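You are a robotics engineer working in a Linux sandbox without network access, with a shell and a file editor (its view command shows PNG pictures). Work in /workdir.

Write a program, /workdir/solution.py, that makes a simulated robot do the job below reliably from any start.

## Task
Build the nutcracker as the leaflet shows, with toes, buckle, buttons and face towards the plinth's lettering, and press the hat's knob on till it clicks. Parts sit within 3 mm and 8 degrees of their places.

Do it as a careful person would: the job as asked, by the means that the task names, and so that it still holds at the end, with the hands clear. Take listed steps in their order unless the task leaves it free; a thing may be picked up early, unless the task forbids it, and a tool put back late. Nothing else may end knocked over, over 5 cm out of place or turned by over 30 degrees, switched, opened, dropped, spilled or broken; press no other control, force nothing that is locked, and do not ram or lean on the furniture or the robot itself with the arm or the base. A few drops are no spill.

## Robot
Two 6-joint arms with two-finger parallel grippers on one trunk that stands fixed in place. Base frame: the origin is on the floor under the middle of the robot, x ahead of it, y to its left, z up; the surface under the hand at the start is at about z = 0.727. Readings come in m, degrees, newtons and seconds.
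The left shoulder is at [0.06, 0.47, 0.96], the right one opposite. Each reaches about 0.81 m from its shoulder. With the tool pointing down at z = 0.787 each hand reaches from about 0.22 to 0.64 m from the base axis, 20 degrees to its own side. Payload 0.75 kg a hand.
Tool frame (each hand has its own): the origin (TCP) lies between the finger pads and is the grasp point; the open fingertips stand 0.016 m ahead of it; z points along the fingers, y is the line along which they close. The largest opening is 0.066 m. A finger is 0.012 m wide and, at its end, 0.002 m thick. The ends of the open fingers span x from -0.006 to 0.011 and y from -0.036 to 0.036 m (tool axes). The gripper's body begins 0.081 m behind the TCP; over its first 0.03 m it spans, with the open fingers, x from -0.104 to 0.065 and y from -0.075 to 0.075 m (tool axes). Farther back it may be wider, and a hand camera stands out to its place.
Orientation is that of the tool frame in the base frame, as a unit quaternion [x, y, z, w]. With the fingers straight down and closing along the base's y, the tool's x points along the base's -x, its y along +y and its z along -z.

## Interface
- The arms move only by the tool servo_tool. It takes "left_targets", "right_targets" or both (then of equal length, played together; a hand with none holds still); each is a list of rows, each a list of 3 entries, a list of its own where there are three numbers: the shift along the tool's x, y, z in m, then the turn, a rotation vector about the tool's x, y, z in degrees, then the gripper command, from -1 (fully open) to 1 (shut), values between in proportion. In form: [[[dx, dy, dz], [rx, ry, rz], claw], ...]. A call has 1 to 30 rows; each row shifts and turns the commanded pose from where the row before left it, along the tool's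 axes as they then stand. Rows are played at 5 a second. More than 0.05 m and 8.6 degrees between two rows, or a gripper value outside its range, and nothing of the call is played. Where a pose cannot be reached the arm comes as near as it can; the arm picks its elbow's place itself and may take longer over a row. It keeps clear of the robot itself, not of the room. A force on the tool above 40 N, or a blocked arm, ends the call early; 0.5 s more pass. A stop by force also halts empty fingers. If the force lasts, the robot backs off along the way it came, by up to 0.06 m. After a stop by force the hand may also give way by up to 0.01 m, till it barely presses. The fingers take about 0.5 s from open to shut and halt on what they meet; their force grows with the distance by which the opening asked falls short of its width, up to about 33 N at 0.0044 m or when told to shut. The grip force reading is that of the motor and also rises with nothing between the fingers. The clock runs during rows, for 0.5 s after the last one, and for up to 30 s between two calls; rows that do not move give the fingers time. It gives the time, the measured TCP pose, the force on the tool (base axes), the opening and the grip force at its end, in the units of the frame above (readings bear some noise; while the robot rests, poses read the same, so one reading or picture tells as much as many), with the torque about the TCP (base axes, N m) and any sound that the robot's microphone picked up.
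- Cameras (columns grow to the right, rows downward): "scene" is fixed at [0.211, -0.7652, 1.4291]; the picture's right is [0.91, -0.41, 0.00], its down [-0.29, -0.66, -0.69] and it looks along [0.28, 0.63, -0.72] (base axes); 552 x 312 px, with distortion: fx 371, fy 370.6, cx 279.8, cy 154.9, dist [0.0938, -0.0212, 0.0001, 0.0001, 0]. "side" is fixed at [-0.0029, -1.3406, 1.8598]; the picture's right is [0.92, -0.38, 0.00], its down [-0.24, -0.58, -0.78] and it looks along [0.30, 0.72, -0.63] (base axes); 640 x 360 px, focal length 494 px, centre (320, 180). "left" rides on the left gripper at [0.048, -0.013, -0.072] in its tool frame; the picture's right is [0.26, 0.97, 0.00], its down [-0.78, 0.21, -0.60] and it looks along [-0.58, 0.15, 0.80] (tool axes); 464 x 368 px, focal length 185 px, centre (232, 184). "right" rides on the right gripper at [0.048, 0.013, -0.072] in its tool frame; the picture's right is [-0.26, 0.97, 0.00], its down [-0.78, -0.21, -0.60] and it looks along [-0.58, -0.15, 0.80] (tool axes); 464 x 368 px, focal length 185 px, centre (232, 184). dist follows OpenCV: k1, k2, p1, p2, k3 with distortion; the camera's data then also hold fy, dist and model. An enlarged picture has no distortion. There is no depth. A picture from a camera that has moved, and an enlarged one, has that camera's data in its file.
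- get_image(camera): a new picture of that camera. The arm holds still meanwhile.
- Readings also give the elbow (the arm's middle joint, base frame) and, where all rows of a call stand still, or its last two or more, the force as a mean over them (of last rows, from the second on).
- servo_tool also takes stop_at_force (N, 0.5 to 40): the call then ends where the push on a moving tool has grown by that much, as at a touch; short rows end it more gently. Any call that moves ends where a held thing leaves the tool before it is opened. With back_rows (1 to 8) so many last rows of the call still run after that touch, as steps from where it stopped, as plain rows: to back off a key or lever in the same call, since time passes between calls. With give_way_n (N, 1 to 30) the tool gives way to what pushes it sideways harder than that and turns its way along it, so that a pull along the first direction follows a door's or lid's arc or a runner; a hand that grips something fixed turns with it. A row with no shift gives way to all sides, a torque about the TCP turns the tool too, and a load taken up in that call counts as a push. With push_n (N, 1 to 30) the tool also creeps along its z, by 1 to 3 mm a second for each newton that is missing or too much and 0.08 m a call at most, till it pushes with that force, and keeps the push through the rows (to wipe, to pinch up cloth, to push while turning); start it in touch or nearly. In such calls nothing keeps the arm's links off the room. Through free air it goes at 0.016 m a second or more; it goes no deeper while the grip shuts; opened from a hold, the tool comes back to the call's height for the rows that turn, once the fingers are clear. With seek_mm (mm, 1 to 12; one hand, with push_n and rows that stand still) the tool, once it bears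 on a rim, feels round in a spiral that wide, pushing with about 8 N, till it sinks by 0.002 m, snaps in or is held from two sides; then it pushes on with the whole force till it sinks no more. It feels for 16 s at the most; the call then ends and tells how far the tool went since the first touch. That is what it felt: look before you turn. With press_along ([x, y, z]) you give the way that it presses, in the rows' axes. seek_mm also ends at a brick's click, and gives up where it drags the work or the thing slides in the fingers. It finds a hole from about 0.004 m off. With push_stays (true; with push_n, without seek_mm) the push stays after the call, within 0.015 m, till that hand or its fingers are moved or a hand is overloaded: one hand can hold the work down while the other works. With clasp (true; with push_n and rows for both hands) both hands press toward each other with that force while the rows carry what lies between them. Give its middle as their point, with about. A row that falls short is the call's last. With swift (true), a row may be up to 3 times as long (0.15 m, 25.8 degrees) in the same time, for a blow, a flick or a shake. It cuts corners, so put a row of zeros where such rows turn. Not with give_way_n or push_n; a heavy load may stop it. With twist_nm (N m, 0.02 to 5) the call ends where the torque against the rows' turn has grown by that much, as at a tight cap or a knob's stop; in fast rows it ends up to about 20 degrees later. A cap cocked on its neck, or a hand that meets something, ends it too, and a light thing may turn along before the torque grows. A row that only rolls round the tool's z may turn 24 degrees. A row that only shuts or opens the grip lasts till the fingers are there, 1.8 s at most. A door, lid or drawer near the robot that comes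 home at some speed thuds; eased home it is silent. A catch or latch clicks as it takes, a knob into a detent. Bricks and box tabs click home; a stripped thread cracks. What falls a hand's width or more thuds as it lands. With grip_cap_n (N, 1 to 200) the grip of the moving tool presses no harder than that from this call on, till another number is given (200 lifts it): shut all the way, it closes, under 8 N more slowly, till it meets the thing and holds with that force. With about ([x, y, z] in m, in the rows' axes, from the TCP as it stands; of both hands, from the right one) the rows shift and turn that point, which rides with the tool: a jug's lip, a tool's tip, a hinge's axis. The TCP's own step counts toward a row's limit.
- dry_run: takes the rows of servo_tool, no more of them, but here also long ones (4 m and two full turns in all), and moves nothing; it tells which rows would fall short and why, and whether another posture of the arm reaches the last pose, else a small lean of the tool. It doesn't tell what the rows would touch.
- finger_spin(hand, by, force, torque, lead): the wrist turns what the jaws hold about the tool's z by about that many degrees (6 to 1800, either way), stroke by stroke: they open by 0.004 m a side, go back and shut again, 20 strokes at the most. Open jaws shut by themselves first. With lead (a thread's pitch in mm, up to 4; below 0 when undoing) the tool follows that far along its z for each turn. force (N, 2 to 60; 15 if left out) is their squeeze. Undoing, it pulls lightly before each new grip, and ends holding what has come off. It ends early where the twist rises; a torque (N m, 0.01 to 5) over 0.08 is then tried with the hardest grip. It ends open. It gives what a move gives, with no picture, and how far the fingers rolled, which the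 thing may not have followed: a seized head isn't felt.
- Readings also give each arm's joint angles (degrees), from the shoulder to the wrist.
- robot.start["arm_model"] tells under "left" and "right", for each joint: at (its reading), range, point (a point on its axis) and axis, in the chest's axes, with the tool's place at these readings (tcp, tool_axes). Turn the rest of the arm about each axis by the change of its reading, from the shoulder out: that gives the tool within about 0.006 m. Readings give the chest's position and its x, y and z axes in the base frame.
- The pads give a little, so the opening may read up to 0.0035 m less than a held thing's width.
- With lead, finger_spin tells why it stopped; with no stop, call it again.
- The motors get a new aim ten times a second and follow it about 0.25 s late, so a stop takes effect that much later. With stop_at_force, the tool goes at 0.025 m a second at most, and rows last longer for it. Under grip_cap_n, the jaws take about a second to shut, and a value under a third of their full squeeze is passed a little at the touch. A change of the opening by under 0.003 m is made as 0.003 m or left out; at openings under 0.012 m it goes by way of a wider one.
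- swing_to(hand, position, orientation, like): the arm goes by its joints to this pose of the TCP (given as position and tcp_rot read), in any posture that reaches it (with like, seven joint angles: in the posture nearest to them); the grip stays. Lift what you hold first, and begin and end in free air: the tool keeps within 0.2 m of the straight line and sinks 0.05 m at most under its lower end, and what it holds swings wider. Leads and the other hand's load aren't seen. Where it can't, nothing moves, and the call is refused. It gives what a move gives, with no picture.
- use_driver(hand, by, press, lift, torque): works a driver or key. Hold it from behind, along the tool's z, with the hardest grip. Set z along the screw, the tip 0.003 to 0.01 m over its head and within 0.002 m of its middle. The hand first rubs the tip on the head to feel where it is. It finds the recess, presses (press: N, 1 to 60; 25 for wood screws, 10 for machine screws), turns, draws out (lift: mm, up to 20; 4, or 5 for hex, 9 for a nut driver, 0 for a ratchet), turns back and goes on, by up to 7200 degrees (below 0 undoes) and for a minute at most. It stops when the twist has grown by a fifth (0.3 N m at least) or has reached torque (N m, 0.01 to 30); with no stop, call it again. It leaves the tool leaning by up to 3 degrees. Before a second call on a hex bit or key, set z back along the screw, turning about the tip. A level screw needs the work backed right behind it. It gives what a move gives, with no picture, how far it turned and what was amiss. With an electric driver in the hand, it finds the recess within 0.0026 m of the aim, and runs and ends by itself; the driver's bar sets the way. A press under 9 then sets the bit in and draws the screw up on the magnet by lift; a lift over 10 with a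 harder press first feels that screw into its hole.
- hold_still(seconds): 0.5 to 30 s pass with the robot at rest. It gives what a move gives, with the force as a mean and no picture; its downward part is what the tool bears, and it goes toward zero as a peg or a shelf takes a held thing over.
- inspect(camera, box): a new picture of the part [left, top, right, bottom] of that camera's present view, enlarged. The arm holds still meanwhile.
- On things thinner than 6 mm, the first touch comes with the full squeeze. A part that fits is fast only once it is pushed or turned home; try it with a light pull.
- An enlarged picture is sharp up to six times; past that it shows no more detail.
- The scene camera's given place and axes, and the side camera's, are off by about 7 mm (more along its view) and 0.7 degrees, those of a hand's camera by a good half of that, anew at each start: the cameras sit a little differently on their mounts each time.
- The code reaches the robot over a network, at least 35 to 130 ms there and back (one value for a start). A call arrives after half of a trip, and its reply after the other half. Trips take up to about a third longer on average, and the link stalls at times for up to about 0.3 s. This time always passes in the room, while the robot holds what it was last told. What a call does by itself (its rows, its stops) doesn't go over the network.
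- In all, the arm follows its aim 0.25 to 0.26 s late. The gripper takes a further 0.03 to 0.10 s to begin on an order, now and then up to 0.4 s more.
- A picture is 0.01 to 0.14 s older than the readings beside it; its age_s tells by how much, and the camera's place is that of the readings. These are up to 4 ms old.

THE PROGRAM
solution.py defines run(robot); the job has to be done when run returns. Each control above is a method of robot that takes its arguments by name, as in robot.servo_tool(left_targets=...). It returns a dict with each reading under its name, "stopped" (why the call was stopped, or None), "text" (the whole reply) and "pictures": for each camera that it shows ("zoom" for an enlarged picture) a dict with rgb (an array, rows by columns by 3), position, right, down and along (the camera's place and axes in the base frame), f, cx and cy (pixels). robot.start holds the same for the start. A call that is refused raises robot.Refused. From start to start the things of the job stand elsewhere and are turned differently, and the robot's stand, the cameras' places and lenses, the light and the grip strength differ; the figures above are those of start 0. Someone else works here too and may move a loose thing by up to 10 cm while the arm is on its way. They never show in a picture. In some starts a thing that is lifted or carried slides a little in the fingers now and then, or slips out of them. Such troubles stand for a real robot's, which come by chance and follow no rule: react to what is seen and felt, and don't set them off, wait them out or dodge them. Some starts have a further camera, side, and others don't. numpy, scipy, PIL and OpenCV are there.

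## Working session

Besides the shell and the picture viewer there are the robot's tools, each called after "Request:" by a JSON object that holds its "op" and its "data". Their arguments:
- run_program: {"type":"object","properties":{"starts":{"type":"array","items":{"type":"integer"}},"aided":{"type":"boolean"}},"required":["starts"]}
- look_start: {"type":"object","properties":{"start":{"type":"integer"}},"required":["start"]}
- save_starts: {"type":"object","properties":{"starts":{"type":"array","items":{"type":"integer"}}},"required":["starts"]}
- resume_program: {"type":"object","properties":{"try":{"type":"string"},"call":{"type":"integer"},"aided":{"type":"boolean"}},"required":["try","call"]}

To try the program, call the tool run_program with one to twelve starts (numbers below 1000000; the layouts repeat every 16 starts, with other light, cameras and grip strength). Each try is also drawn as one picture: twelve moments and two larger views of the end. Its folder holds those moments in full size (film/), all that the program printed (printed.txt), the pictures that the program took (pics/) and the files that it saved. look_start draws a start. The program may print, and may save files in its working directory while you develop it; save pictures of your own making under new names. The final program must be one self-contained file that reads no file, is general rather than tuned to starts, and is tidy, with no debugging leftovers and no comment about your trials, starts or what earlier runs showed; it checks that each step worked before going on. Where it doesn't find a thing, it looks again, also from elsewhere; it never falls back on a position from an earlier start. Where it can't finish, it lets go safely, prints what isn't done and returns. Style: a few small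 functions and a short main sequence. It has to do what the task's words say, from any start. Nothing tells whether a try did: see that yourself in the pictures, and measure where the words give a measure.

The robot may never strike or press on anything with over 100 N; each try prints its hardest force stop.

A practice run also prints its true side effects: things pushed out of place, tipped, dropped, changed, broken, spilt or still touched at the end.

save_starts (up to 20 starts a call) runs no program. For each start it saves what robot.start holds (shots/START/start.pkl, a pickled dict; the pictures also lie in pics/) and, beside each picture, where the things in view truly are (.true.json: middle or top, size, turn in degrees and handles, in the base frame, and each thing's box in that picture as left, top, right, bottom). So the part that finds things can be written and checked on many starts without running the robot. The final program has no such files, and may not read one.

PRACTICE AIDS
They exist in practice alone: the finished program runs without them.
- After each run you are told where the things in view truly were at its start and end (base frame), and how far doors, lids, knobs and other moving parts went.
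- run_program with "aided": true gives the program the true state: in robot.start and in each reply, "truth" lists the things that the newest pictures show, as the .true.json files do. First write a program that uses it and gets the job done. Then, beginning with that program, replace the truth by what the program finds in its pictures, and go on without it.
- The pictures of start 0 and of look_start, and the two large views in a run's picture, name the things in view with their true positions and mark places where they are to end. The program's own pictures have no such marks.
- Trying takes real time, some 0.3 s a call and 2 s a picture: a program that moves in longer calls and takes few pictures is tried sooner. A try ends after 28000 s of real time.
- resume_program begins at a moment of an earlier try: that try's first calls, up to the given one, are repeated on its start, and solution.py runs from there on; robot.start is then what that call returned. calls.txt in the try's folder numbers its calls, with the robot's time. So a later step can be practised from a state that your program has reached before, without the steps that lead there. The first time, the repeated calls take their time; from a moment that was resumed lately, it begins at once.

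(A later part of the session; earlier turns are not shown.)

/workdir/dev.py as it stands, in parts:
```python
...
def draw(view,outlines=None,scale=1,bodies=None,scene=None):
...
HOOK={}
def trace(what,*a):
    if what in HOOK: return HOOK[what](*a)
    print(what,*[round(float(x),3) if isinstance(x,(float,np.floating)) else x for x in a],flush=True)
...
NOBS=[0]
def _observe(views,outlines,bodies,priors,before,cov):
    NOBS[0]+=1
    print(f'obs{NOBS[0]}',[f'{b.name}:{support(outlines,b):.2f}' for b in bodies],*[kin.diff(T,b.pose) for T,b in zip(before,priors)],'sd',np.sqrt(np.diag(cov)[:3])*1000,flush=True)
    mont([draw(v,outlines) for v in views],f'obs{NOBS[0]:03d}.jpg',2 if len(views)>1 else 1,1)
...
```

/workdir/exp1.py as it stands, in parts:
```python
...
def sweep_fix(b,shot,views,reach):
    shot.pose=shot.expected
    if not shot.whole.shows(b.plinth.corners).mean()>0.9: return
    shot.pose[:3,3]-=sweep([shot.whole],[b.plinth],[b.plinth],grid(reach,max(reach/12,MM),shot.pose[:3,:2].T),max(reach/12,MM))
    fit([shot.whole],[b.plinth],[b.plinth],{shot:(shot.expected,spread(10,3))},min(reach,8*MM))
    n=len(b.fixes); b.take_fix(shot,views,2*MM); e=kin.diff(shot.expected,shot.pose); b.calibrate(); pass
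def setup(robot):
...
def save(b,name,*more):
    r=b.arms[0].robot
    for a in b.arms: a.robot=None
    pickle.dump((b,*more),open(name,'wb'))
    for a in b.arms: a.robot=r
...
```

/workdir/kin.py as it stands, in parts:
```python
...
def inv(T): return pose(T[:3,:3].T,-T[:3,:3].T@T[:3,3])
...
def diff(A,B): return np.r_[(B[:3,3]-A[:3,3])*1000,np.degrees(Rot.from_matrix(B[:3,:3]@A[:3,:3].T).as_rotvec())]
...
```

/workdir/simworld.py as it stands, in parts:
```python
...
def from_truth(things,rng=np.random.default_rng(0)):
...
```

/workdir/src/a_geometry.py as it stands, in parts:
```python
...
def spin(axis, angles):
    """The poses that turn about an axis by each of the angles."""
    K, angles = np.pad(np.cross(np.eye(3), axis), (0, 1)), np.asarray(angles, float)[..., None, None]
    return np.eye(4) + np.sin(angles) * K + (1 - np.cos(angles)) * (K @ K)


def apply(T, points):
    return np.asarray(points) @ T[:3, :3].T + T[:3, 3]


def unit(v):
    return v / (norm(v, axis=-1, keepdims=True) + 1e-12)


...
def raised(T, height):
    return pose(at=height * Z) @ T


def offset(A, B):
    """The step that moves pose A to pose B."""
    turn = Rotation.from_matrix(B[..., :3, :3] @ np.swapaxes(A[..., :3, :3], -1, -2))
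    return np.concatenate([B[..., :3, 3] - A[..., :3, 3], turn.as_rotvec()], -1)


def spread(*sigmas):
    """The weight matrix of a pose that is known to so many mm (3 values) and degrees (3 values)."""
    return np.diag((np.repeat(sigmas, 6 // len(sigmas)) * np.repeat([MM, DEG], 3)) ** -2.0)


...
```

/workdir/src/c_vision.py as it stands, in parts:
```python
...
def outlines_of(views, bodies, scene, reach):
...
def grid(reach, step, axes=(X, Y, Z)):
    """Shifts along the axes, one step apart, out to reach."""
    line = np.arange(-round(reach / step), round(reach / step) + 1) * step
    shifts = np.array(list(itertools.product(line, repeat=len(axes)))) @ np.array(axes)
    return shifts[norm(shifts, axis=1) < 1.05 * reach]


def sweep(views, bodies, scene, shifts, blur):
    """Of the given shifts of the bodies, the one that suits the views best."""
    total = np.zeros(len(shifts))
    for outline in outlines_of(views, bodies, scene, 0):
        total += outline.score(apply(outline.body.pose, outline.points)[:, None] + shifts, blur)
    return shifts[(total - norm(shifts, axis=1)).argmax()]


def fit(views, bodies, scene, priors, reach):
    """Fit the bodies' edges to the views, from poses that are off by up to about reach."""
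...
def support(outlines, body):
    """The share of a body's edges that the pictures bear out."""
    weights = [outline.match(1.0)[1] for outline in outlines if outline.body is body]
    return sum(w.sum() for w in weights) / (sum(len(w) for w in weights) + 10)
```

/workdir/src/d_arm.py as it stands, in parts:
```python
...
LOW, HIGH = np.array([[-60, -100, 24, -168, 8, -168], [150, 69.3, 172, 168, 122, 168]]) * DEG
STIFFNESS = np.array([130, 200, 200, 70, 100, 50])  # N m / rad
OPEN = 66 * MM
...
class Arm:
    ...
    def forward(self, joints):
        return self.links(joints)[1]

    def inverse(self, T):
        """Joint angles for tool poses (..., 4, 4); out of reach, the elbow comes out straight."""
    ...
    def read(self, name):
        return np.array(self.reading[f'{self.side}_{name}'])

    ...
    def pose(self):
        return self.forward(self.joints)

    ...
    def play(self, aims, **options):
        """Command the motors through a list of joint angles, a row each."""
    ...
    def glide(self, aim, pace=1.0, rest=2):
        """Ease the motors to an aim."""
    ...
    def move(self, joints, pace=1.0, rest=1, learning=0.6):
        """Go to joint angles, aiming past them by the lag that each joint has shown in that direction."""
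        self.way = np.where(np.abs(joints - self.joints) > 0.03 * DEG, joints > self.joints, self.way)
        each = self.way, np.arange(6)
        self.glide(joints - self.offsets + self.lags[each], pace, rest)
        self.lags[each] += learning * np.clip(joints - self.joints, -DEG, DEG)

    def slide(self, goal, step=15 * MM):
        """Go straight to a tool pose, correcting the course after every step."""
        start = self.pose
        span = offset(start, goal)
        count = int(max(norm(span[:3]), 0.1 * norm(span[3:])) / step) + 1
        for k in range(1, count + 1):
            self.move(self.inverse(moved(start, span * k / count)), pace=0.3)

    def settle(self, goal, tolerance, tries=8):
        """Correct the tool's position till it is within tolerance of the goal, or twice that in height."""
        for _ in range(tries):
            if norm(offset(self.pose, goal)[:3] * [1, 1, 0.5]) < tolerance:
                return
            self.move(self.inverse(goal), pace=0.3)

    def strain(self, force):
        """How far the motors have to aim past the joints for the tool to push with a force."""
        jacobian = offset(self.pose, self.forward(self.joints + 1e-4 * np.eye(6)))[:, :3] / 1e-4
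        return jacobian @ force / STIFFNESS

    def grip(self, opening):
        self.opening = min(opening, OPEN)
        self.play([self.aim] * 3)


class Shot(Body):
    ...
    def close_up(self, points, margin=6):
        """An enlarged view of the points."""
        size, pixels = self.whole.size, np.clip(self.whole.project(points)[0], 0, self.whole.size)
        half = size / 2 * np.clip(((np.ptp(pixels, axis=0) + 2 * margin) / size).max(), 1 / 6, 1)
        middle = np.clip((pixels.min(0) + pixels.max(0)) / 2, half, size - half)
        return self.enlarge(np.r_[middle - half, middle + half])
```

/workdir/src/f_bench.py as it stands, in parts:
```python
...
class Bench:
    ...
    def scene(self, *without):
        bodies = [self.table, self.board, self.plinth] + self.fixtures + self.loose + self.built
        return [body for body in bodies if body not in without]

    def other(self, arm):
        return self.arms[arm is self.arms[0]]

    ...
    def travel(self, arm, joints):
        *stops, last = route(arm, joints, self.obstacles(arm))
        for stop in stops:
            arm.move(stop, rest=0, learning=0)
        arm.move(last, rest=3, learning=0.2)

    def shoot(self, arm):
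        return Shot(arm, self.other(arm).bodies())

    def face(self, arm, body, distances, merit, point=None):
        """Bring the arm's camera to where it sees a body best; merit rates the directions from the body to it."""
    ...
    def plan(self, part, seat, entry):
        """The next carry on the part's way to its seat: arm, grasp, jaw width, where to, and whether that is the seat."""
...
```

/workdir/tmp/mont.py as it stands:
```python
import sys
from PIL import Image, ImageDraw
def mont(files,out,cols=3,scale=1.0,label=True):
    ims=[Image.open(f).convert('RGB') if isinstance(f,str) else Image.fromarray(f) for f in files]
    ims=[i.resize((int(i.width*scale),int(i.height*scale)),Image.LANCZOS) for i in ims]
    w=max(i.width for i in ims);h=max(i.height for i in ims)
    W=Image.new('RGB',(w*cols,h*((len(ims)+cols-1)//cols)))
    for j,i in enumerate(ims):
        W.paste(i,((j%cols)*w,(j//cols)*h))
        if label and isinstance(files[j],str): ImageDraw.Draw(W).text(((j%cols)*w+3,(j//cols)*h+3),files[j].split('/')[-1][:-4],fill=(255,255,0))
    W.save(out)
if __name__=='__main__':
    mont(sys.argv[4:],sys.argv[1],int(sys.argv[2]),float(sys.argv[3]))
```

```bash
cd /workdir && python3 - <<'E'
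s=open('src/d_arm.py').read()
s=s.replace("[130, 200, 200, 70, 100, 50]","[43, 265, 227, 78, 37, 10]")
i=s.index("    def strain"); j=s.index("    def grip")
s=s[:i]+'''    def press(self, goal, force, stir=0.0):
        """Push down from a tool pose with a force, circling out to stir, in the way that the soft joints give."""
        joints = self.inverse(goal)
        jacobian = offset(goal, self.forward(joints + 1e-4 * np.eye(6)))[:, :3] / 1e-4
        by_force = jacobian / STIFFNESS[:, None]
        by_shift = by_force @ inv(jacobian.T @ by_force)
        down = self.lags[(self.inverse(raised(goal, -MM)) > joints).astype(int), np.arange(6)]
        aim = joints - self.offsets + down - force * by_force[:, 2]
        self.glide(aim, 0.3, 1)
        if stir:
            circles = spin(Z, np.arange(20))[:, :3, 0] * np.interp(np.arange(20), (0, 6, 13, 19), (0, 1, 1, 0))[:, None]
            self.play(aim + stir * circles @ by_shift.T)

'''+s[j:]
open('src/d_arm.py','w').write(s)
s=open('src/c_vision.py').read()
s=s.replace('''    """Of the given shifts of the bodies, the one that suits the views best."""''','''    """Of the given shifts of the bodies, the one that suits the views best, and its score."""''')
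s=s.replace('''        total += outline.score(apply(outline.body.pose, outline.points)[:, None] + shifts, blur)
    return shifts[(total - norm(shifts, axis=1)).argmax()]''','''        total += outline.score(apply(outline.body.pose, outline.points)[:, None] + shifts, blur)
        count += len(outline.points)
    return shifts[(total - norm(shifts, axis=1)).argmax()], total.max() / count''')
s=s.replace("    total = np.zeros(len(shifts))","    total, count = np.zeros(len(shifts)), 10")
s+='''

def search(views, body, scene, poses, shifts, blur, weight, keep=3):
    """Fit a body to the views from the most promising of several poses, each swept over the shifts; gives its support."""
    swept, fitted = [], []
    for body.pose in poses:
        shift, score = sweep(views, [body], scene, shifts, blur)
        swept.append((score, pose(at=shift) @ body.pose))
    for _, body.pose in sorted(swept, key=lambda found: -found[0])[:keep]:
        outlines, _ = fit(views, [body], scene, {body: (body.pose, weight)}, 2 * blur)
        fitted.append((support(outlines, body), body.pose))
    best, body.pose = max(fitted, key=lambda found: found[0])
    return best
'''
open('src/c_vision.py','w').write(s)
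s=open('exp1.py').read()
s=s.replace("max(reach/12,MM))\n","max(reach/12,MM))[0]\n")
open('exp1.py','w').write(s)
E
cat > src/g_handling.py <<'E'


# ---------------------------------------------------------------- taking, fitting and putting down

RESTING = spread(10, 10, 1, 2, 2, 20)
BUILT = spread(2, 2, 0.7, 0.3, 0.3, 2)
WATCHING = spread(1, 0.2)


def in_frame(T, weight):
    """A weight matrix that is given along the axes of T, in the base's axes."""
    R = np.kron(np.eye(2), T[:3, :3])
    return R @ weight @ R.T


def see_resting(bench, arm, part, reach):
    views = [bench.shoot(arm).close_up(part.corners, 25)]
    before = part.pose  #DEV
    seen = search(views, part, bench.scene(), [part.pose], grid(reach, MM, (X, Y)), 1.5 * MM, RESTING)
    trace('observe', views, bench.scene(), [part], [before])  #DEV


def see_held(bench, arm, views):
    part, tool = arm.held, arm.pose
    before = part.pose  #DEV
    weight, shifts = in_frame(tool, spread(3, 1, 3, 8, 8, 8)), grid(10 * MM, MM, tool[:3, [0, 2]].T)
    seen = search(views, part, bench.scene(), [part.pose], shifts, MM, weight)
    trace('observe', views, bench.scene(), [part], [before])  #DEV
    arm.in_hand = inv(tool) @ part.pose


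def pick(bench, arm, part, grasp, width):
    arm.opening = min(width + GAP, OPEN)
    bench.travel(arm, arm.inverse(part.pose @ grasp @ pose(at=-BACK * Z)))
    see_resting(bench, arm, part, 12 * MM)
    arm.slide(part.pose @ grasp @ pose(at=-BACK * Z))
    arm.slide(part.pose @ grasp)
    see_resting(bench, arm, part, 4 * MM)
    arm.settle(part.pose @ grasp, MM)
    arm.held, arm.in_hand = part, inv(arm.pose) @ part.pose
    arm.grip(width)
    trace('grip', width, arm.read('grip_width'), arm.read('grasp_force'))  #DEV
    arm.slide(raised(arm.pose, LIFT))
    see_held(bench, arm, [bench.shoot(arm).close_up(part.corners, 25)])


def watch(bench, arm, base, point):
    """Bring the other arm's camera to see a point from the side, across the line of sight of this arm's."""
    own = unit(((arm.pose @ arm.mount)[:3, 3] - point) * [1, 1, 0])
    bench.face(bench.other(arm), base, (0.16, 0.3), lambda to: -(to @ own) ** 2 - 2 * (to[:, 2] - 0.35) ** 2, point)


def sight(bench, arm, base):
    part, shots = arm.held, [bench.shoot(arm), bench.shoot(bench.other(arm))]
    of_part, of_base = ([shot.close_up(body.corners, 20) for shot in shots] for body in (part, base))
    before = [part.pose, base.pose]  #DEV
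    see_held(bench, arm, of_part)
    search(of_base, base, bench.scene(), [base.pose], grid(8 * MM, MM, (X, Y)), MM, BUILT)
    priors = {part: (part.pose, spread(2, 3)), base: (base.pose, BUILT), shots[1]: (shots[1].pose, WATCHING)}
    fit(of_part + of_base, [part, base], bench.scene(), priors, 1.5 * MM)
    trace('observe', of_part + of_base, bench.scene(), [part, base], before)  #DEV
    arm.in_hand = inv(arm.pose) @ part.pose


def release(bench, arm):
    arm.held = None
    arm.grip(arm.opening + GAP)
    arm.slide(arm.pose @ pose(at=-BACK * Z))
E
python3 - <<'E'
s=open('/workdir/dev.py').read()
i=s.index("def _observe")
s=s[:i]+'''def fmt(v,n=1): return '['+' '.join(f'{x:.{n}f}' for x in v)+']'
def _observe(views,scene,bodies,before):
    NOBS[0]+=1; outlines=outlines_of(views,bodies,scene,0.0005)
    print(f'obs{NOBS[0]}',*[f'{b.name}:{support(outlines,b):.2f} {fmt(kin.diff(T,b.pose))}' for T,b in zip(before,bodies)],flush=True)
    mont([draw(v,outlines) for v in views],f'obs{NOBS[0]:03d}.jpg',2 if len(views)>1 else 1,1)
HOOK['observe']=_observe
'''
open('/workdir/dev.py','w').write(s)
E
cat > exp2.py <<'E'
from exp1 import *
LOG=[]
def note(a,what,seat):
    J=offset(a.pose,a.forward(a.joints+1e-4*np.eye(6)))/1e-4
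    LOG.append((what,a.side,a.aim-(a.joints-a.offsets),J,np.r_[a.read('wrist_force'),a.read('torque')])); pickle.dump(LOG,open('log.pkl','wb'))
    print(what,fmt(kin.diff(seat,a.held.pose)),'F',fmt(a.read('wrist_force'),0),'w',a.read('grip_width'),flush=True)
def run(robot):
    b,shots,extra=setup(robot); save(b,'state.pkl',shots,extra)
    T0=from_truth(robot.start['truth'])[1].pose
    for p in b.loose+[b.board]: p.pose=b.plinth.pose@inv(T0)@p.pose
    kind,base,at,entry=STEPS[0]; entry*=MM; base=b.plinth
    part=[p for p in b.loose if p.name==kind][1]; seat=base.pose@pose(at=np.array(at)*MM)
    a,grasp,width,place,home=b.plan(part,seat,entry); rel=inv(base.pose)@place
    pick(b,a,part,grasp,width); print('inhand',kin.diff(inv(grasp),a.in_hand))
    tool=lambda h,d=(0,0):pose(at=[*d,h])@base.pose@rel@inv(a.in_hand)
    top=lambda:raised(base.pose@rel,entry)
    height=lambda:(inv(base.pose@rel)@part.pose)[2,3]
    b.travel(a,a.inverse(tool(entry+HOVER)))
    watch(b,a,base,top()[:3,3])
    for d in [(0,0),(1,0),(0,1),(-1,0),(0,-1),(2,0),(0,2),(-2,0),(0,-2),(0,0)]:
        d=np.array(d)*MM; print('try',d*1000); sight(b,a,base); a.slide(tool(entry+3*MM,d),6*MM)
        a.settle(tool(entry+2*MM,d),0.6*MM); note(a,' hover',top())
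        a.move(a.inverse(tool(entry-3*MM,d)),pace=0.3,learning=0); note(a,' down ',top())
        for f,stir in ((2,0),(2,1),(3,2),(4,3)):
            if height()<entry-3*MM: break
            a.press(tool(height(),d),f,stir*MM); note(a,f' push{f},{stir}',top())
        a.move(a.inverse(raised(a.pose,entry+10*MM-height())),pace=.3,learning=0)
    sight(b,a,base); a.settle(tool(entry+3*MM),0.4*MM)
    for k in range(25):
        h=height(); a.move(a.inverse(tool(h-6*MM)),pace=0.3,learning=0); note(a,' slide',place)
        if height()>h-2*MM: a.press(tool(height()),4,2*MM); note(a,' stir',place)
        if height()<1*MM: break
    h=height()
    for f in (2,4,8,12,16,20,25,0): a.press(tool(h),f); note(a,f' push{f}',place)
    sight(b,a,base); note(a,' end',place)
    release(b,a)
E
./py -c "import exp2"
```

```text
(no output)
```

Request:
{"op": "run_program", "data": {"starts": [0,1], "aided": true}}

```text
start 0: the program ran to its end; ended at 411 s after 361 calls; force stops 0; side effects: none; picture: runs/017_start0/film.png
truly, at the start (base frame, m): green plinth middle [0.448, -0.062, 0.801], turned -98.0 degrees; black boot middle [0.615, 0.224, 0.76], turned 9.0 degrees; white leg middle [0.469, 0.086, 0.759], turned -98.0 degrees; black boot middle [0.515, 0.076, 0.76], turned -3.0 degrees; white leg middle [0.333, 0.151, 0.759], turned -113.0 degrees; belted coat skirt middle [0.622, 0.148, 0.756], turned -21.0 degrees; red chest middle [0.542, -0.226, 0.772], turned -164.0 degrees; red arm middle [0.252, -0.418, 0.766], turned -154.0 degrees; red arm middle [0.582, -0.322, 0.766], turned 20.0 degrees; painted head middle [0.396, -0.197, 0.765], turned 39.0 degrees; tall black hat middle [0.308, -0.144, 0.763], turned 136.0 degrees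; blue drum middle [0.554, 0.251, 0.757], turned -44.0 degrees; gold hat knob middle [0.355, -0.054, 0.747], turned -75.0 degrees; grey project board middle [0.448, -0.062, 0.733], turned -98.0 degrees
truly, at the end (base frame, m): green plinth middle [0.434, -0.045, 0.801], turned -93.0 degrees; black boot middle [0.614, 0.224, 0.76], turned 9.0 degrees; white leg middle [0.469, 0.086, 0.759], turned -98.0 degrees; black boot middle [0.438, -0.032, 0.79], turned -93.0 degrees; white leg middle [0.333, 0.151, 0.759], turned -113.0 degrees; belted coat skirt middle [0.622, 0.149, 0.756], turned -21.0 degrees; red chest middle [0.542, -0.226, 0.772], turned -164.0 degrees; red arm middle [0.252, -0.418, 0.766], turned -154.0 degrees; red arm middle [0.582, -0.322, 0.766], turned 20.0 degrees; painted head middle [0.396, -0.197, 0.765], turned 39.0 degrees; tall black hat middle [0.308, -0.144, 0.763], turned 136.0 degrees; blue drum middle [0.553, 0.251, 0.757], turned -44.0 degrees; gold hat knob middle [0.357, -0.054, 0.747], turned 13.0 degrees; grey project board middle [0.448, -0.062, 0.733], turned -98.0 degrees; nutcracker leaflet middle [0.788, -0.233, 0.859], turned -81.0 degrees
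-0.9 1.8 -4.8 0.3 0.1 -0.0] F [-0 -0 0] w 0.0228
try [ 0. -2.]
obs20 boot:0.55 [-0.2 -0.4 0.3 -0.2 0.1 -1.6]
obs21 boot:0.70 [-0.1 -0.2 0.4 -0.1 -0.1 0.0] plinth:0.80 [-1.9 2.5 0.5 0.1 0.0 0.9]
 hover [0.2 -2.3 1.4 -0.0 0.1 0.0] F [-8 8 -2] w 0.0228
 down  [1.0 -2.9 0.7 -0.4 -0.2 -0.0] F [10 -9 1] w 0.0228
 push2,0 [0.1 -0.0 -3.2 0.3 0.5 0.3] F [-6 7 -1] w 0.0228
try [0. 0.]
obs22 boot:0.56 [-0.2 -0.1 -0.4 0.4 0.3 -0.9]
obs23 boot:0.71 [-0.2 0.2 -0.3 0.4 0.2 0.5] plinth:0.79 [-0.1 0.0 -0.5 -0.1 -0.0 0.0]
 hover [-0.1 0.6 -3.0 -0.1 -0.1 -0.2] F [0 -1 0] w 0.0228
 down  [-0.3 1.4 -5.0 0.1 0.2 0.0] F [-7 7 -1] w 0.0228
obs24 boot:0.53 [-0.4 -0.4 0.0 -0.5 0.7 -3.5]
obs25 boot:0.70 [-0.0 0.0 0.2 -0.3 0.1 -0.0] plinth:0.80 [-0.5 0.9 0.3 0.0 0.0 0.3]
 slide [-12.7 16.9 91.3 0.1 -0.0 4.5] F [-2 3 0] w 0.0228
 slide [-12.9 16.5 85.9 0.0 0.0 4.3] F [2 -1 2] w 0.0228
 slide [-12.8 16.8 81.0 -0.1 -0.1 4.3] F [3 -1 2] w 0.0228
 slide [-12.7 16.7 75.9 0.0 0.1 4.5] F [2 -1 2] w 0.0228
 slide [-12.5 16.5 70.6 0.0 0.0 4.5] F [1 -2 2] w 0.0228
 slide [-12.8 16.6 65.3 -0.0 0.1 4.4] F [2 -1 2] w 0.0228
 slide [-12.7 16.5 60.3 -0.0 0.1 4.5] F [2 -2 1] w 0.0228
 slide [-12.7 16.7 55.5 -0.0 -0.0 4.5] F [2 -1 2] w 0.0228
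 slide [-12.6 16.7 50.4 -0.0 -0.0 4.5] F [1 -2 2] w 0.0228
 slide [-12.8 16.7 45.1 0.0 0.1 4.5] F [1 -1 2] w 0.0228
 slide [-12.6 16.6 39.4 0.0 0.1 4.5] F [0 -1 2] w 0.0228
 slide [-12.6 16.6 35.1 0.0 0.1 4.5] F [1 -1 1] w 0.0228
 slide [-12.7 16.9 29.8 0.1 0.2 4.5] F [-0 0 2] w 0.0228
 slide [-12.1 16.7 24.7 0.0 -0.1 4.6] F [1 -1 3] w 0.0228
 slide [-12.4 16.6 20.2 0.0 -0.1 4.6] F [2 -2 2] w 0.0228
 slide [-12.7 16.8 15.1 0.1 0.2 4.5] F [1 -1 2] w 0.0228
 slide [-13.1 17.0 9.7 0.1 0.1 4.5] F [-1 2 2] w 0.0228
 slide [-13.0 17.1 5.1 0.1 0.0 4.7] F [2 -1 2] w 0.0228
 slide [-13.3 16.7 0.3 -0.1 0.2 4.4] F [-4 5 2] w 0.0228
 push2 [-12.9 16.5 0.3 -0.2 0.2 4.6] F [-5 3 4] w 0.0228
 push4 [-12.9 16.6 0.3 -0.2 0.1 4.5] F [-2 1 6] w 0.0228
 push8 [-12.9 16.5 0.2 -0.3 0.1 4.4] F [0 0 13] w 0.0228
 push12 [-12.9 16.6 0.3 -0.2 0.2 4.3] F [-1 2 16] w 0.0228
 push16 [-13.0 16.7 0.2 -0.3 0.2 4.2] F [3 -4 19] w 0.0228
 push20 [-13.0 17.0 0.1 -0.2 0.1 4.1] F [8 -8 21] w 0.0228
 push25 [-15.7 22.7 -10.1 0.8 1.0 4.0] F [4 -6 19] w 0.0224
 push0 [-15.1 21.6 -10.0 0.8 1.2 4.6] F [0 -0 -1] w 0.0224
obs26 boot:0.44 [0.3 -3.3 10.5 -1.4 -1.0 3.8]
obs27 boot:0.62 [0.4 -3.3 10.4 -1.2 -1.1 3.9] plinth:0.74 [-2.5 2.6 0.3 0.2 0.1 0.5]
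 end [-14.7 18.3 0.4 -0.5 0.1 8.5] F [0 -0 -1] w 0.0224

start 1: the program ran to its end; ended at 413 s after 320 calls; force stops 0; side effects: none; picture: runs/017_start1/film.png
truly, at the start (base frame, m): green plinth middle [0.377, 0.173, 0.806], turned -173.0 degrees; black boot middle [0.285, 0.336, 0.765], turned -72.0 degrees; white leg middle [0.404, 0.291, 0.764], turned -84.0 degrees; black boot middle [0.556, 0.219, 0.765], turned -38.0 degrees; white leg middle [0.261, 0.254, 0.764], turned -129.0 degrees; belted coat skirt middle [0.516, 0.292, 0.761], turned -60.0 degrees; red chest middle [0.562, -0.027, 0.777], turned 83.0 degrees; red arm middle [0.503, -0.191, 0.771], turned -121.0 degrees; red arm middle [0.427, -0.246, 0.771], turned -158.0 degrees; painted head middle [0.419, -0.066, 0.77], turned 93.0 degrees; tall black hat middle [0.312, 0.028, 0.768], turned -48.0 degrees; blue drum middle [0.442, 0.502, 0.75], turned 103.0 degrees; gold hat knob middle [0.542, 0.118, 0.752], turned 167.0 degrees; grey project board middle [0.418, 0.142, 0.738], turned -84.0 degrees; nutcracker leaflet middle [0.74, -0.046, 0.864], turned -88.0 degrees
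truly, at the end (base frame, m): green plinth middle [0.359, 0.189, 0.806], turned -172.0 degrees; black boot middle [0.285, 0.336, 0.765], turned -72.0 degrees; white leg middle [0.404, 0.291, 0.764], turned -84.0 degrees; black boot middle [0.374, 0.189, 0.795], turned 178.0 degrees; white leg middle [0.26, 0.254, 0.764], turned -129.0 degrees; belted coat skirt middle [0.516, 0.292, 0.761], turned -60.0 degrees; red chest middle [0.562, -0.027, 0.777], turned 83.0 degrees; red arm middle [0.503, -0.191, 0.771], turned -121.0 degrees; red arm middle [0.427, -0.246, 0.771], turned -158.0 degrees; painted head middle [0.419, -0.066, 0.77], turned 93.0 degrees; tall black hat middle [0.312, 0.028, 0.768], turned -48.0 degrees; blue drum middle [0.442, 0.502, 0.75], turned 103.0 degrees; gold hat knob middle [0.542, 0.116, 0.752], turned -105.0 degrees; grey project board middle [0.418, 0.142, 0.738], turned -84.0 degrees; nutcracker leaflet middle [0.74, -0.046, 0.864], turned -88.0 degrees
 0.0229
 push2,0 [-0.2 -2.4 -0.1 -0.3 0.2 0.4] F [2 -0 12] w 0.0229
 push2,1 [-0.1 -2.6 -0.1 -0.4 0.3 0.4] F [0 -0 8] w 0.0229
 push3,2 [-0.2 -2.5 -0.1 -0.3 0.3 0.4] F [0 1 10] w 0.0229
 push4,3 [-0.2 -2.5 -0.1 -0.3 0.3 0.3] F [1 1 11] w 0.0229
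try [0. 0.]
obs22 boot:0.49 [0.8 -0.6 -0.6 -1.0 -1.4 1.3]
obs23 boot:0.70 [0.4 -0.2 0.3 0.0 -0.6 3.3] plinth:0.77 [0.1 -0.4 0.2 0.0 0.0 0.0]
 hover [-0.3 0.2 2.0 0.0 -0.1 0.2] F [-5 3 -1] w 0.0229
 down  [0.7 0.2 -1.3 -0.3 0.0 0.1] F [1 0 2] w 0.0229
 push2,0 [0.9 0.4 -2.5 -0.3 0.0 0.1] F [3 -2 2] w 0.0229
 push2,1 [0.4 0.7 -4.6 -0.3 0.3 -0.1] F [4 -2 2] w 0.0229
obs24 boot:0.52 [0.4 -0.5 -1.0 -0.7 -0.6 -2.3]
obs25 boot:0.70 [-1.0 0.3 -0.2 0.4 1.1 -0.3] plinth:0.77 [-2.6 1.9 -0.2 -0.0 0.0 0.2]
 slide [-14.9 15.0 92.8 -0.2 -0.4 2.0] F [1 -0 2] w 0.0229
 slide [-15.0 15.0 87.4 -0.2 -0.4 1.9] F [1 -0 3] w 0.0229
 slide [-15.1 15.1 81.8 -0.2 -0.4 1.9] F [1 -0 3] w 0.0229
 slide [-15.2 15.0 76.7 0.1 0.1 1.9] F [-5 3 2] w 0.0229
 slide [-14.0 13.9 72.2 -0.6 -0.4 1.9] F [3 -2 2] w 0.0229
 slide [-14.8 14.3 67.4 -0.3 0.1 1.6] F [1 -1 3] w 0.0229
 slide [-14.6 14.2 62.0 -0.2 0.1 1.5] F [1 -1 3] w 0.0229
 slide [-15.0 14.5 57.0 -0.4 -0.2 1.5] F [2 -2 2] w 0.0229
 slide [-14.9 14.6 51.2 -0.2 0.1 1.7] F [1 -1 2] w 0.0229
 slide [-15.1 14.6 45.1 -0.2 0.0 1.7] F [2 0 3] w 0.0229
 slide [-15.1 14.6 40.1 -0.1 0.0 1.8] F [1 0 2] w 0.0229
 slide [-15.1 14.7 35.2 -0.1 0.0 1.8] F [0 -0 3] w 0.0229
 slide [-15.0 14.7 30.1 -0.2 0.0 1.7] F [0 -1 2] w 0.0229
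 slide [-15.4 14.8 25.0 -0.2 0.0 1.7] F [1 -0 2] w 0.0229
 slide [-15.1 14.6 20.0 -0.2 0.0 1.7] F [2 -0 1] w 0.0229
 slide [-15.2 14.8 14.9 -0.2 0.0 1.7] F [1 -1 2] w 0.0229
 slide [-15.9 15.2 9.1 -0.1 0.0 1.7] F [0 1 2] w 0.0229
 slide [-15.8 14.8 3.8 -0.1 0.0 1.7] F [1 -0 2] w 0.0229
 slide [-15.8 14.7 0.7 -0.2 0.1 1.7] F [0 0 6] w 0.0229
 push2 [-15.8 14.6 0.8 -0.4 0.2 1.9] F [2 -0 8] w 0.0229
 push4 [-15.7 14.6 0.7 -0.4 0.2 2.0] F [-1 -0 10] w 0.0229
 push8 [-15.7 14.4 0.4 -0.4 0.1 2.0] F [0 -0 16] w 0.0229
 push12 [-15.7 14.4 0.4 -0.4 0.1 2.0] F [-1 2 19] w 0.0229
 push16 [-15.6 14.7 0.2 -0.5 -0.0 2.0] F [-1 0 22] w 0.0229
 push20 [-15.5 15.2 -6.9 0.0 -0.1 2.5] F [1 -3 16] w 0.0227
 push25 [-15.4 15.2 -7.0 0.0 -0.1 2.5] F [2 -2 20] w 0.0227
 push0 [-18.3 17.7 -6.1 0.3 0.5 1.8] F [-2 1 -1] w 0.0227
obs26 boot:0.31 [2.9 1.2 7.2 2.4 -3.9 -0.3]
obs27 boot:0.66 [0.1 -0.7 8.0 -0.3 -0.2 -0.3] plinth:0.76 [-2.6 2.6 0.2 0.1 -0.1 -0.5]
 end [-18.2 17.0 1.8 0.0 0.4 1.5] F [-2 1 -1] w 0.0227
```

```bash
cd /workdir; for s in 0 1; do sed -n '4,/slide/p' runs/017_start$s/printed.txt | grep -v -E '^obs[0-9]+ boot:[^p]*$' | head -62; done
```

```text
plan boot:L40(1.2) home
grip 0.024 0.0236 32.8
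inhand [ 0.19 -0.01 -0.01  0.84 -0.06  0.92]
try [0. 0.]
obs5 boot:0.69 [0.1 0.1 0.0 0.1 0.5 -0.8] plinth:0.80 [-0.2 0.3 -0.6 0.0 0.2 -0.1]
 hover [0.6 0.1 2.1 -0.1 -0.1 -0.2] F [5 -5 -1] w 0.0236
 down  [-0.2 0.5 -5.8 0.1 0.1 -0.1] F [0 0 2] w 0.0236
try [1. 0.]
obs7 boot:0.67 [-0.2 -0.4 -0.1 -0.8 -0.4 0.3] plinth:0.80 [-2.0 2.0 -0.0 0.0 0.0 0.8]
 hover [0.8 0.2 2.1 -0.0 0.0 -0.1] F [8 -8 -1] w 0.0236
 down  [-0.3 0.2 -6.5 0.2 0.1 -0.0] F [-4 4 -0] w 0.0236
try [0. 1.]
obs9 boot:0.68 [0.1 -0.3 0.1 -0.1 -0.1 0.3] plinth:0.82 [-1.7 2.1 0.6 0.1 0.0 0.8]
 hover [2.3 -0.6 4.4 -0.3 -0.4 0.3] F [6 -6 -1] w 0.0235
 down  [0.2 -0.5 -1.9 -0.3 0.1 0.3] F [-4 4 2] w 0.0235
 push2,0 [0.1 0.2 -5.2 -0.0 0.3 0.1] F [-1 1 2] w 0.0235
try [-1.  0.]
obs11 boot:0.69 [0.1 -0.9 0.4 -2.0 -0.3 0.7] plinth:0.82 [-1.8 2.6 -0.1 -0.0 -0.0 0.7]
 hover [-1.3 0.1 2.0 -0.0 0.0 -0.1] F [0 -1 1] w 0.0235
 down  [-0.1 -0.0 -3.7 0.2 0.1 -0.0] F [1 -1 1] w 0.0235
try [ 0. -1.]
obs13 boot:0.71 [0.1 -0.6 -0.5 -1.3 -0.2 1.1] plinth:0.81 [-0.5 0.8 -0.5 -0.1 -0.1 0.2]
 hover [-0.4 -0.6 2.6 0.0 0.3 0.2] F [8 -7 0] w 0.0235
 down  [0.7 -1.9 -0.6 -0.2 -0.4 -0.1] F [0 0 5] w 0.0235
 push2,0 [-0.7 1.1 -9.8 0.7 0.5 -0.2] F [-4 5 0] w 0.0235
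try [2. 0.]
obs15 boot:0.69 [0.1 -1.0 0.4 -1.8 -0.1 3.2] plinth:0.81 [-0.8 0.9 0.2 0.1 0.0 0.3]
 hover [2.0 0.2 2.0 -0.1 0.0 -0.1] F [7 -7 -2] w 0.0233
 down  [1.4 -2.1 0.3 -0.3 -0.2 -0.1] F [-3 3 3] w 0.0233
 push2,0 [0.3 -0.5 -1.0 0.1 0.0 -0.1] F [-0 0 0] w 0.0233
 push2,1 [0.1 1.7 -8.7 0.7 0.6 -0.2] F [-0 1 0] w 0.023
try [0. 2.]
obs17 boot:0.73 [0.2 -1.9 -0.1 -3.3 0.1 4.7] plinth:0.76 [-0.5 0.9 -0.2 -0.1 -0.0 0.2]
 hover [-0.4 2.0 1.9 0.1 0.0 -0.2] F [-7 7 -1] w 0.023
 down  [0.2 0.7 -1.7 -0.2 -0.3 -0.2] F [3 -3 2] w 0.023
 push2,0 [-0.6 2.2 -5.8 0.1 -0.1 -0.0] F [2 -3 2] w 0.023
try [-2.  0.]
obs19 boot:0.73 [0.0 -0.5 0.2 -1.2 -0.1 0.6] plinth:0.80 [-1.5 2.2 0.1 0.0 -0.0 0.6]
 hover [-1.3 -0.6 3.1 -0.1 -0.1 0.1] F [-6 5 -1] w 0.023
 down  [0.2 0.8 -2.9 0.0 -0.3 0.2] F [-3 2 -1] w 0.0228
 push2,0 [-0.9 1.8 -4.8 0.3 0.1 -0.0] F [-0 -0 0] w 0.0228
try [ 0. -2.]
obs21 boot:0.70 [-0.1 -0.2 0.4 -0.1 -0.1 0.0] plinth:0.80 [-1.9 2.5 0.5 0.1 0.0 0.9]
 hover [0.2 -2.3 1.4 -0.0 0.1 0.0] F [-8 8 -2] w 0.0228
 down  [1.0 -2.9 0.7 -0.4 -0.2 -0.0] F [10 -9 1] w 0.0228
 push2,0 [0.1 -0.0 -3.2 0.3 0.5 0.3] F [-6 7 -1] w 0.0228
try [0. 0.]
obs23 boot:0.71 [-0.2 0.2 -0.3 0.4 0.2 0.5] plinth:0.79 [-0.1 0.0 -0.5 -0.1 -0.0 0.0]
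 hover [-0.1 0.6 -3.0 -0.1 -0.1 -0.2] F [0 -1 0] w 0.0228
 down  [-0.3 1.4 -5.0 0.1 0.2 0.0] F [-7 7 -1] w 0.0228
obs25 boot:0.70 [-0.0 0.0 0.2 -0.3 0.1 -0.0] plinth:0.80 [-0.5 0.9 0.3 0.0 0.0 0.3]
 slide [-12.7 16.9 91.3 0.1 -0.0 4.5] F [-2 3 0] w 0.0228
plan boot:L20f(0.6) home
grip 0.024 0.0229 28.7
inhand [-0.06  0.56 -0.8  -0.24 -0.19 -0.26]
try [0. 0.]
obs5 boot:0.71 [0.8 -0.3 0.0 -0.1 -0.5 -3.8] plinth:0.79 [-0.1 -0.1 0.6 -0.1 -0.0 0.1]
 hover [-0.0 0.0 3.1 0.1 0.1 -0.0] F [1 -1 1] w 0.0229
 down  [0.5 -0.4 -1.5 0.1 0.1 0.2] F [0 1 5] w 0.0229
 push2,0 [0.1 0.0 -3.3 0.1 0.1 0.2] F [0 -1 2] w 0.0229
try [1. 0.]
obs7 boot:0.70 [-0.3 0.1 0.2 0.2 0.3 -1.5] plinth:0.79 [-0.7 0.9 0.2 -0.0 0.0 0.2]
 hover [0.9 -0.1 1.9 -0.0 0.1 0.3] F [-2 1 0] w 0.0229
 down  [1.1 -0.4 -0.6 0.0 0.3 0.3] F [1 0 5] w 0.0229
 push2,0 [0.7 -0.2 -1.1 0.0 0.3 0.3] F [-1 1 5] w 0.0229
 push2,1 [-0.0 -0.0 -4.9 0.2 0.5 0.2] F [-1 -0 0] w 0.0229
try [0. 1.]
obs9 boot:0.71 [0.2 0.6 -0.2 -0.0 -0.0 -2.5] plinth:0.80 [-0.6 1.9 -0.1 0.0 -0.0 0.3]
 hover [-0.2 0.9 2.4 -0.3 -0.1 0.2] F [5 -5 -1] w 0.0229
 down  [-0.6 1.1 -3.5 0.3 -0.3 -0.1] F [1 -2 2] w 0.0229
try [-1.  0.]
obs11 boot:0.72 [-0.0 -0.5 0.0 -0.2 0.2 2.8] plinth:0.79 [-1.4 1.6 -0.0 -0.0 -0.0 0.3]
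 hover [-1.4 0.3 1.9 -0.1 0.1 0.1] F [6 -4 -1] w 0.0229
 down  [-1.0 0.0 -4.6 0.1 -0.2 0.1] F [-0 1 2] w 0.0229
try [ 0. -1.]
obs13 boot:0.70 [0.2 0.1 0.1 0.3 0.2 0.1] plinth:0.79 [-2.2 1.0 -0.1 0.0 0.0 -0.1]
 hover [-0.3 -1.1 1.5 0.0 0.1 0.1] F [-0 -1 2] w 0.0229
 down  [0.4 -1.0 -0.9 -0.1 0.1 0.2] F [-0 2 7] w 0.0229
 push2,0 [-0.5 0.1 -4.5 0.2 0.5 0.2] F [-2 1 0] w 0.0229
try [2. 0.]
obs15 boot:0.70 [-0.5 0.2 0.2 0.1 -0.0 1.1] plinth:0.78 [-1.8 2.1 0.2 -0.0 -0.0 0.3]
 hover [2.2 -0.2 1.6 0.1 -0.0 0.0] F [0 1 2] w 0.0229
 down  [3.2 -0.4 0.2 -0.2 0.0 0.3] F [-0 1 10] w 0.0229
 push2,0 [3.2 -0.4 0.2 -0.2 0.0 0.3] F [-0 1 7] w 0.0229
 push2,1 [3.1 -0.4 0.2 -0.2 0.0 0.3] F [-0 1 5] w 0.0229
 push3,2 [2.8 -0.2 0.2 -0.3 0.4 0.5] F [-1 0 9] w 0.0229
 push4,3 [2.9 -0.3 0.2 -0.3 0.2 0.5] F [2 -0 11] w 0.0229
try [0. 2.]
obs17 boot:0.71 [-0.2 -0.2 0.1 0.1 0.3 1.7] plinth:0.76 [0.1 -0.3 0.1 0.0 -0.0 -0.0]
 hover [0.4 2.3 1.7 0.1 -0.2 -0.3] F [1 -1 2] w 0.0229
 down  [-0.7 0.6 -1.6 -0.5 0.0 -0.1] F [2 -1 2] w 0.0229
 push2,0 [-0.8 0.5 -1.9 -0.4 0.1 -0.1] F [0 -2 4] w 0.0229
 push2,1 [-1.6 1.5 -5.2 -0.2 0.5 -0.0] F [-0 1 0] w 0.0229
try [-2.  0.]
obs19 boot:0.73 [0.2 0.4 -0.2 0.2 -0.1 6.0] plinth:0.77 [-3.0 3.3 -0.1 0.0 0.0 0.4]
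 hover [-2.6 0.0 2.0 -0.0 -0.0 -0.1] F [-4 4 -0] w 0.0229
 down  [-1.6 0.1 -1.0 -0.1 -0.1 0.1] F [2 -1 4] w 0.0229
 push2,0 [-1.0 -0.0 -1.4 -0.4 0.0 0.2] F [-0 0 3] w 0.0229
 push2,1 [-0.9 0.2 -1.5 -0.3 -0.1 0.2] F [1 -0 2] w 0.0229
 push3,2 [-2.3 1.9 -4.8 0.1 0.4 0.2] F [2 -1 1] w 0.0229
try [ 0. -2.]
obs21 boot:0.71 [1.2 0.2 -0.0 0.2 -2.0 7.9] plinth:0.77 [-3.3 2.3 -0.1 -0.0 -0.0 0.1]
 hover [-0.4 -2.4 1.6 -0.0 -0.0 -0.1] F [1 -0 2] w 0.0229
 down  [-0.4 -2.4 -0.0 -0.2 0.5 0.2] F [1 -0 13] w 0.0229
 push2,0 [-0.2 -2.4 -0.1 -0.3 0.2 0.4] F [2 -0 12] w 0.0229
 push2,1 [-0.1 -2.6 -0.1 -0.4 0.3 0.4] F [0 -0 8] w 0.0229
 push3,2 [-0.2 -2.5 -0.1 -0.3 0.3 0.4] F [0 1 10] w 0.0229
 push4,3 [-0.2 -2.5 -0.1 -0.3 0.3 0.3] F [1 1 11] w 0.0229
try [0. 0.]
obs23 boot:0.70 [0.4 -0.2 0.3 0.0 -0.6 3.3] plinth:0.77 [0.1 -0.4 0.2 0.0 0.0 0.0]
 hover [-0.3 0.2 2.0 0.0 -0.1 0.2] F [-5 3 -1] w 0.0229
 down  [0.7 0.2 -1.3 -0.3 0.0 0.1] F [1 0 2] w 0.0229
 push2,0 [0.9 0.4 -2.5 -0.3 0.0 0.1] F [3 -2 2] w 0.0229
 push2,1 [0.4 0.7 -4.6 -0.3 0.3 -0.1] F [4 -2 2] w 0.0229
```

```bash
cd /workdir/runs/017_start1; python3 ../../tmp/mont.py ../../tmp/b.png 2 0.7 obs005.jpg obs027.jpg
```

```text
(no output)
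```

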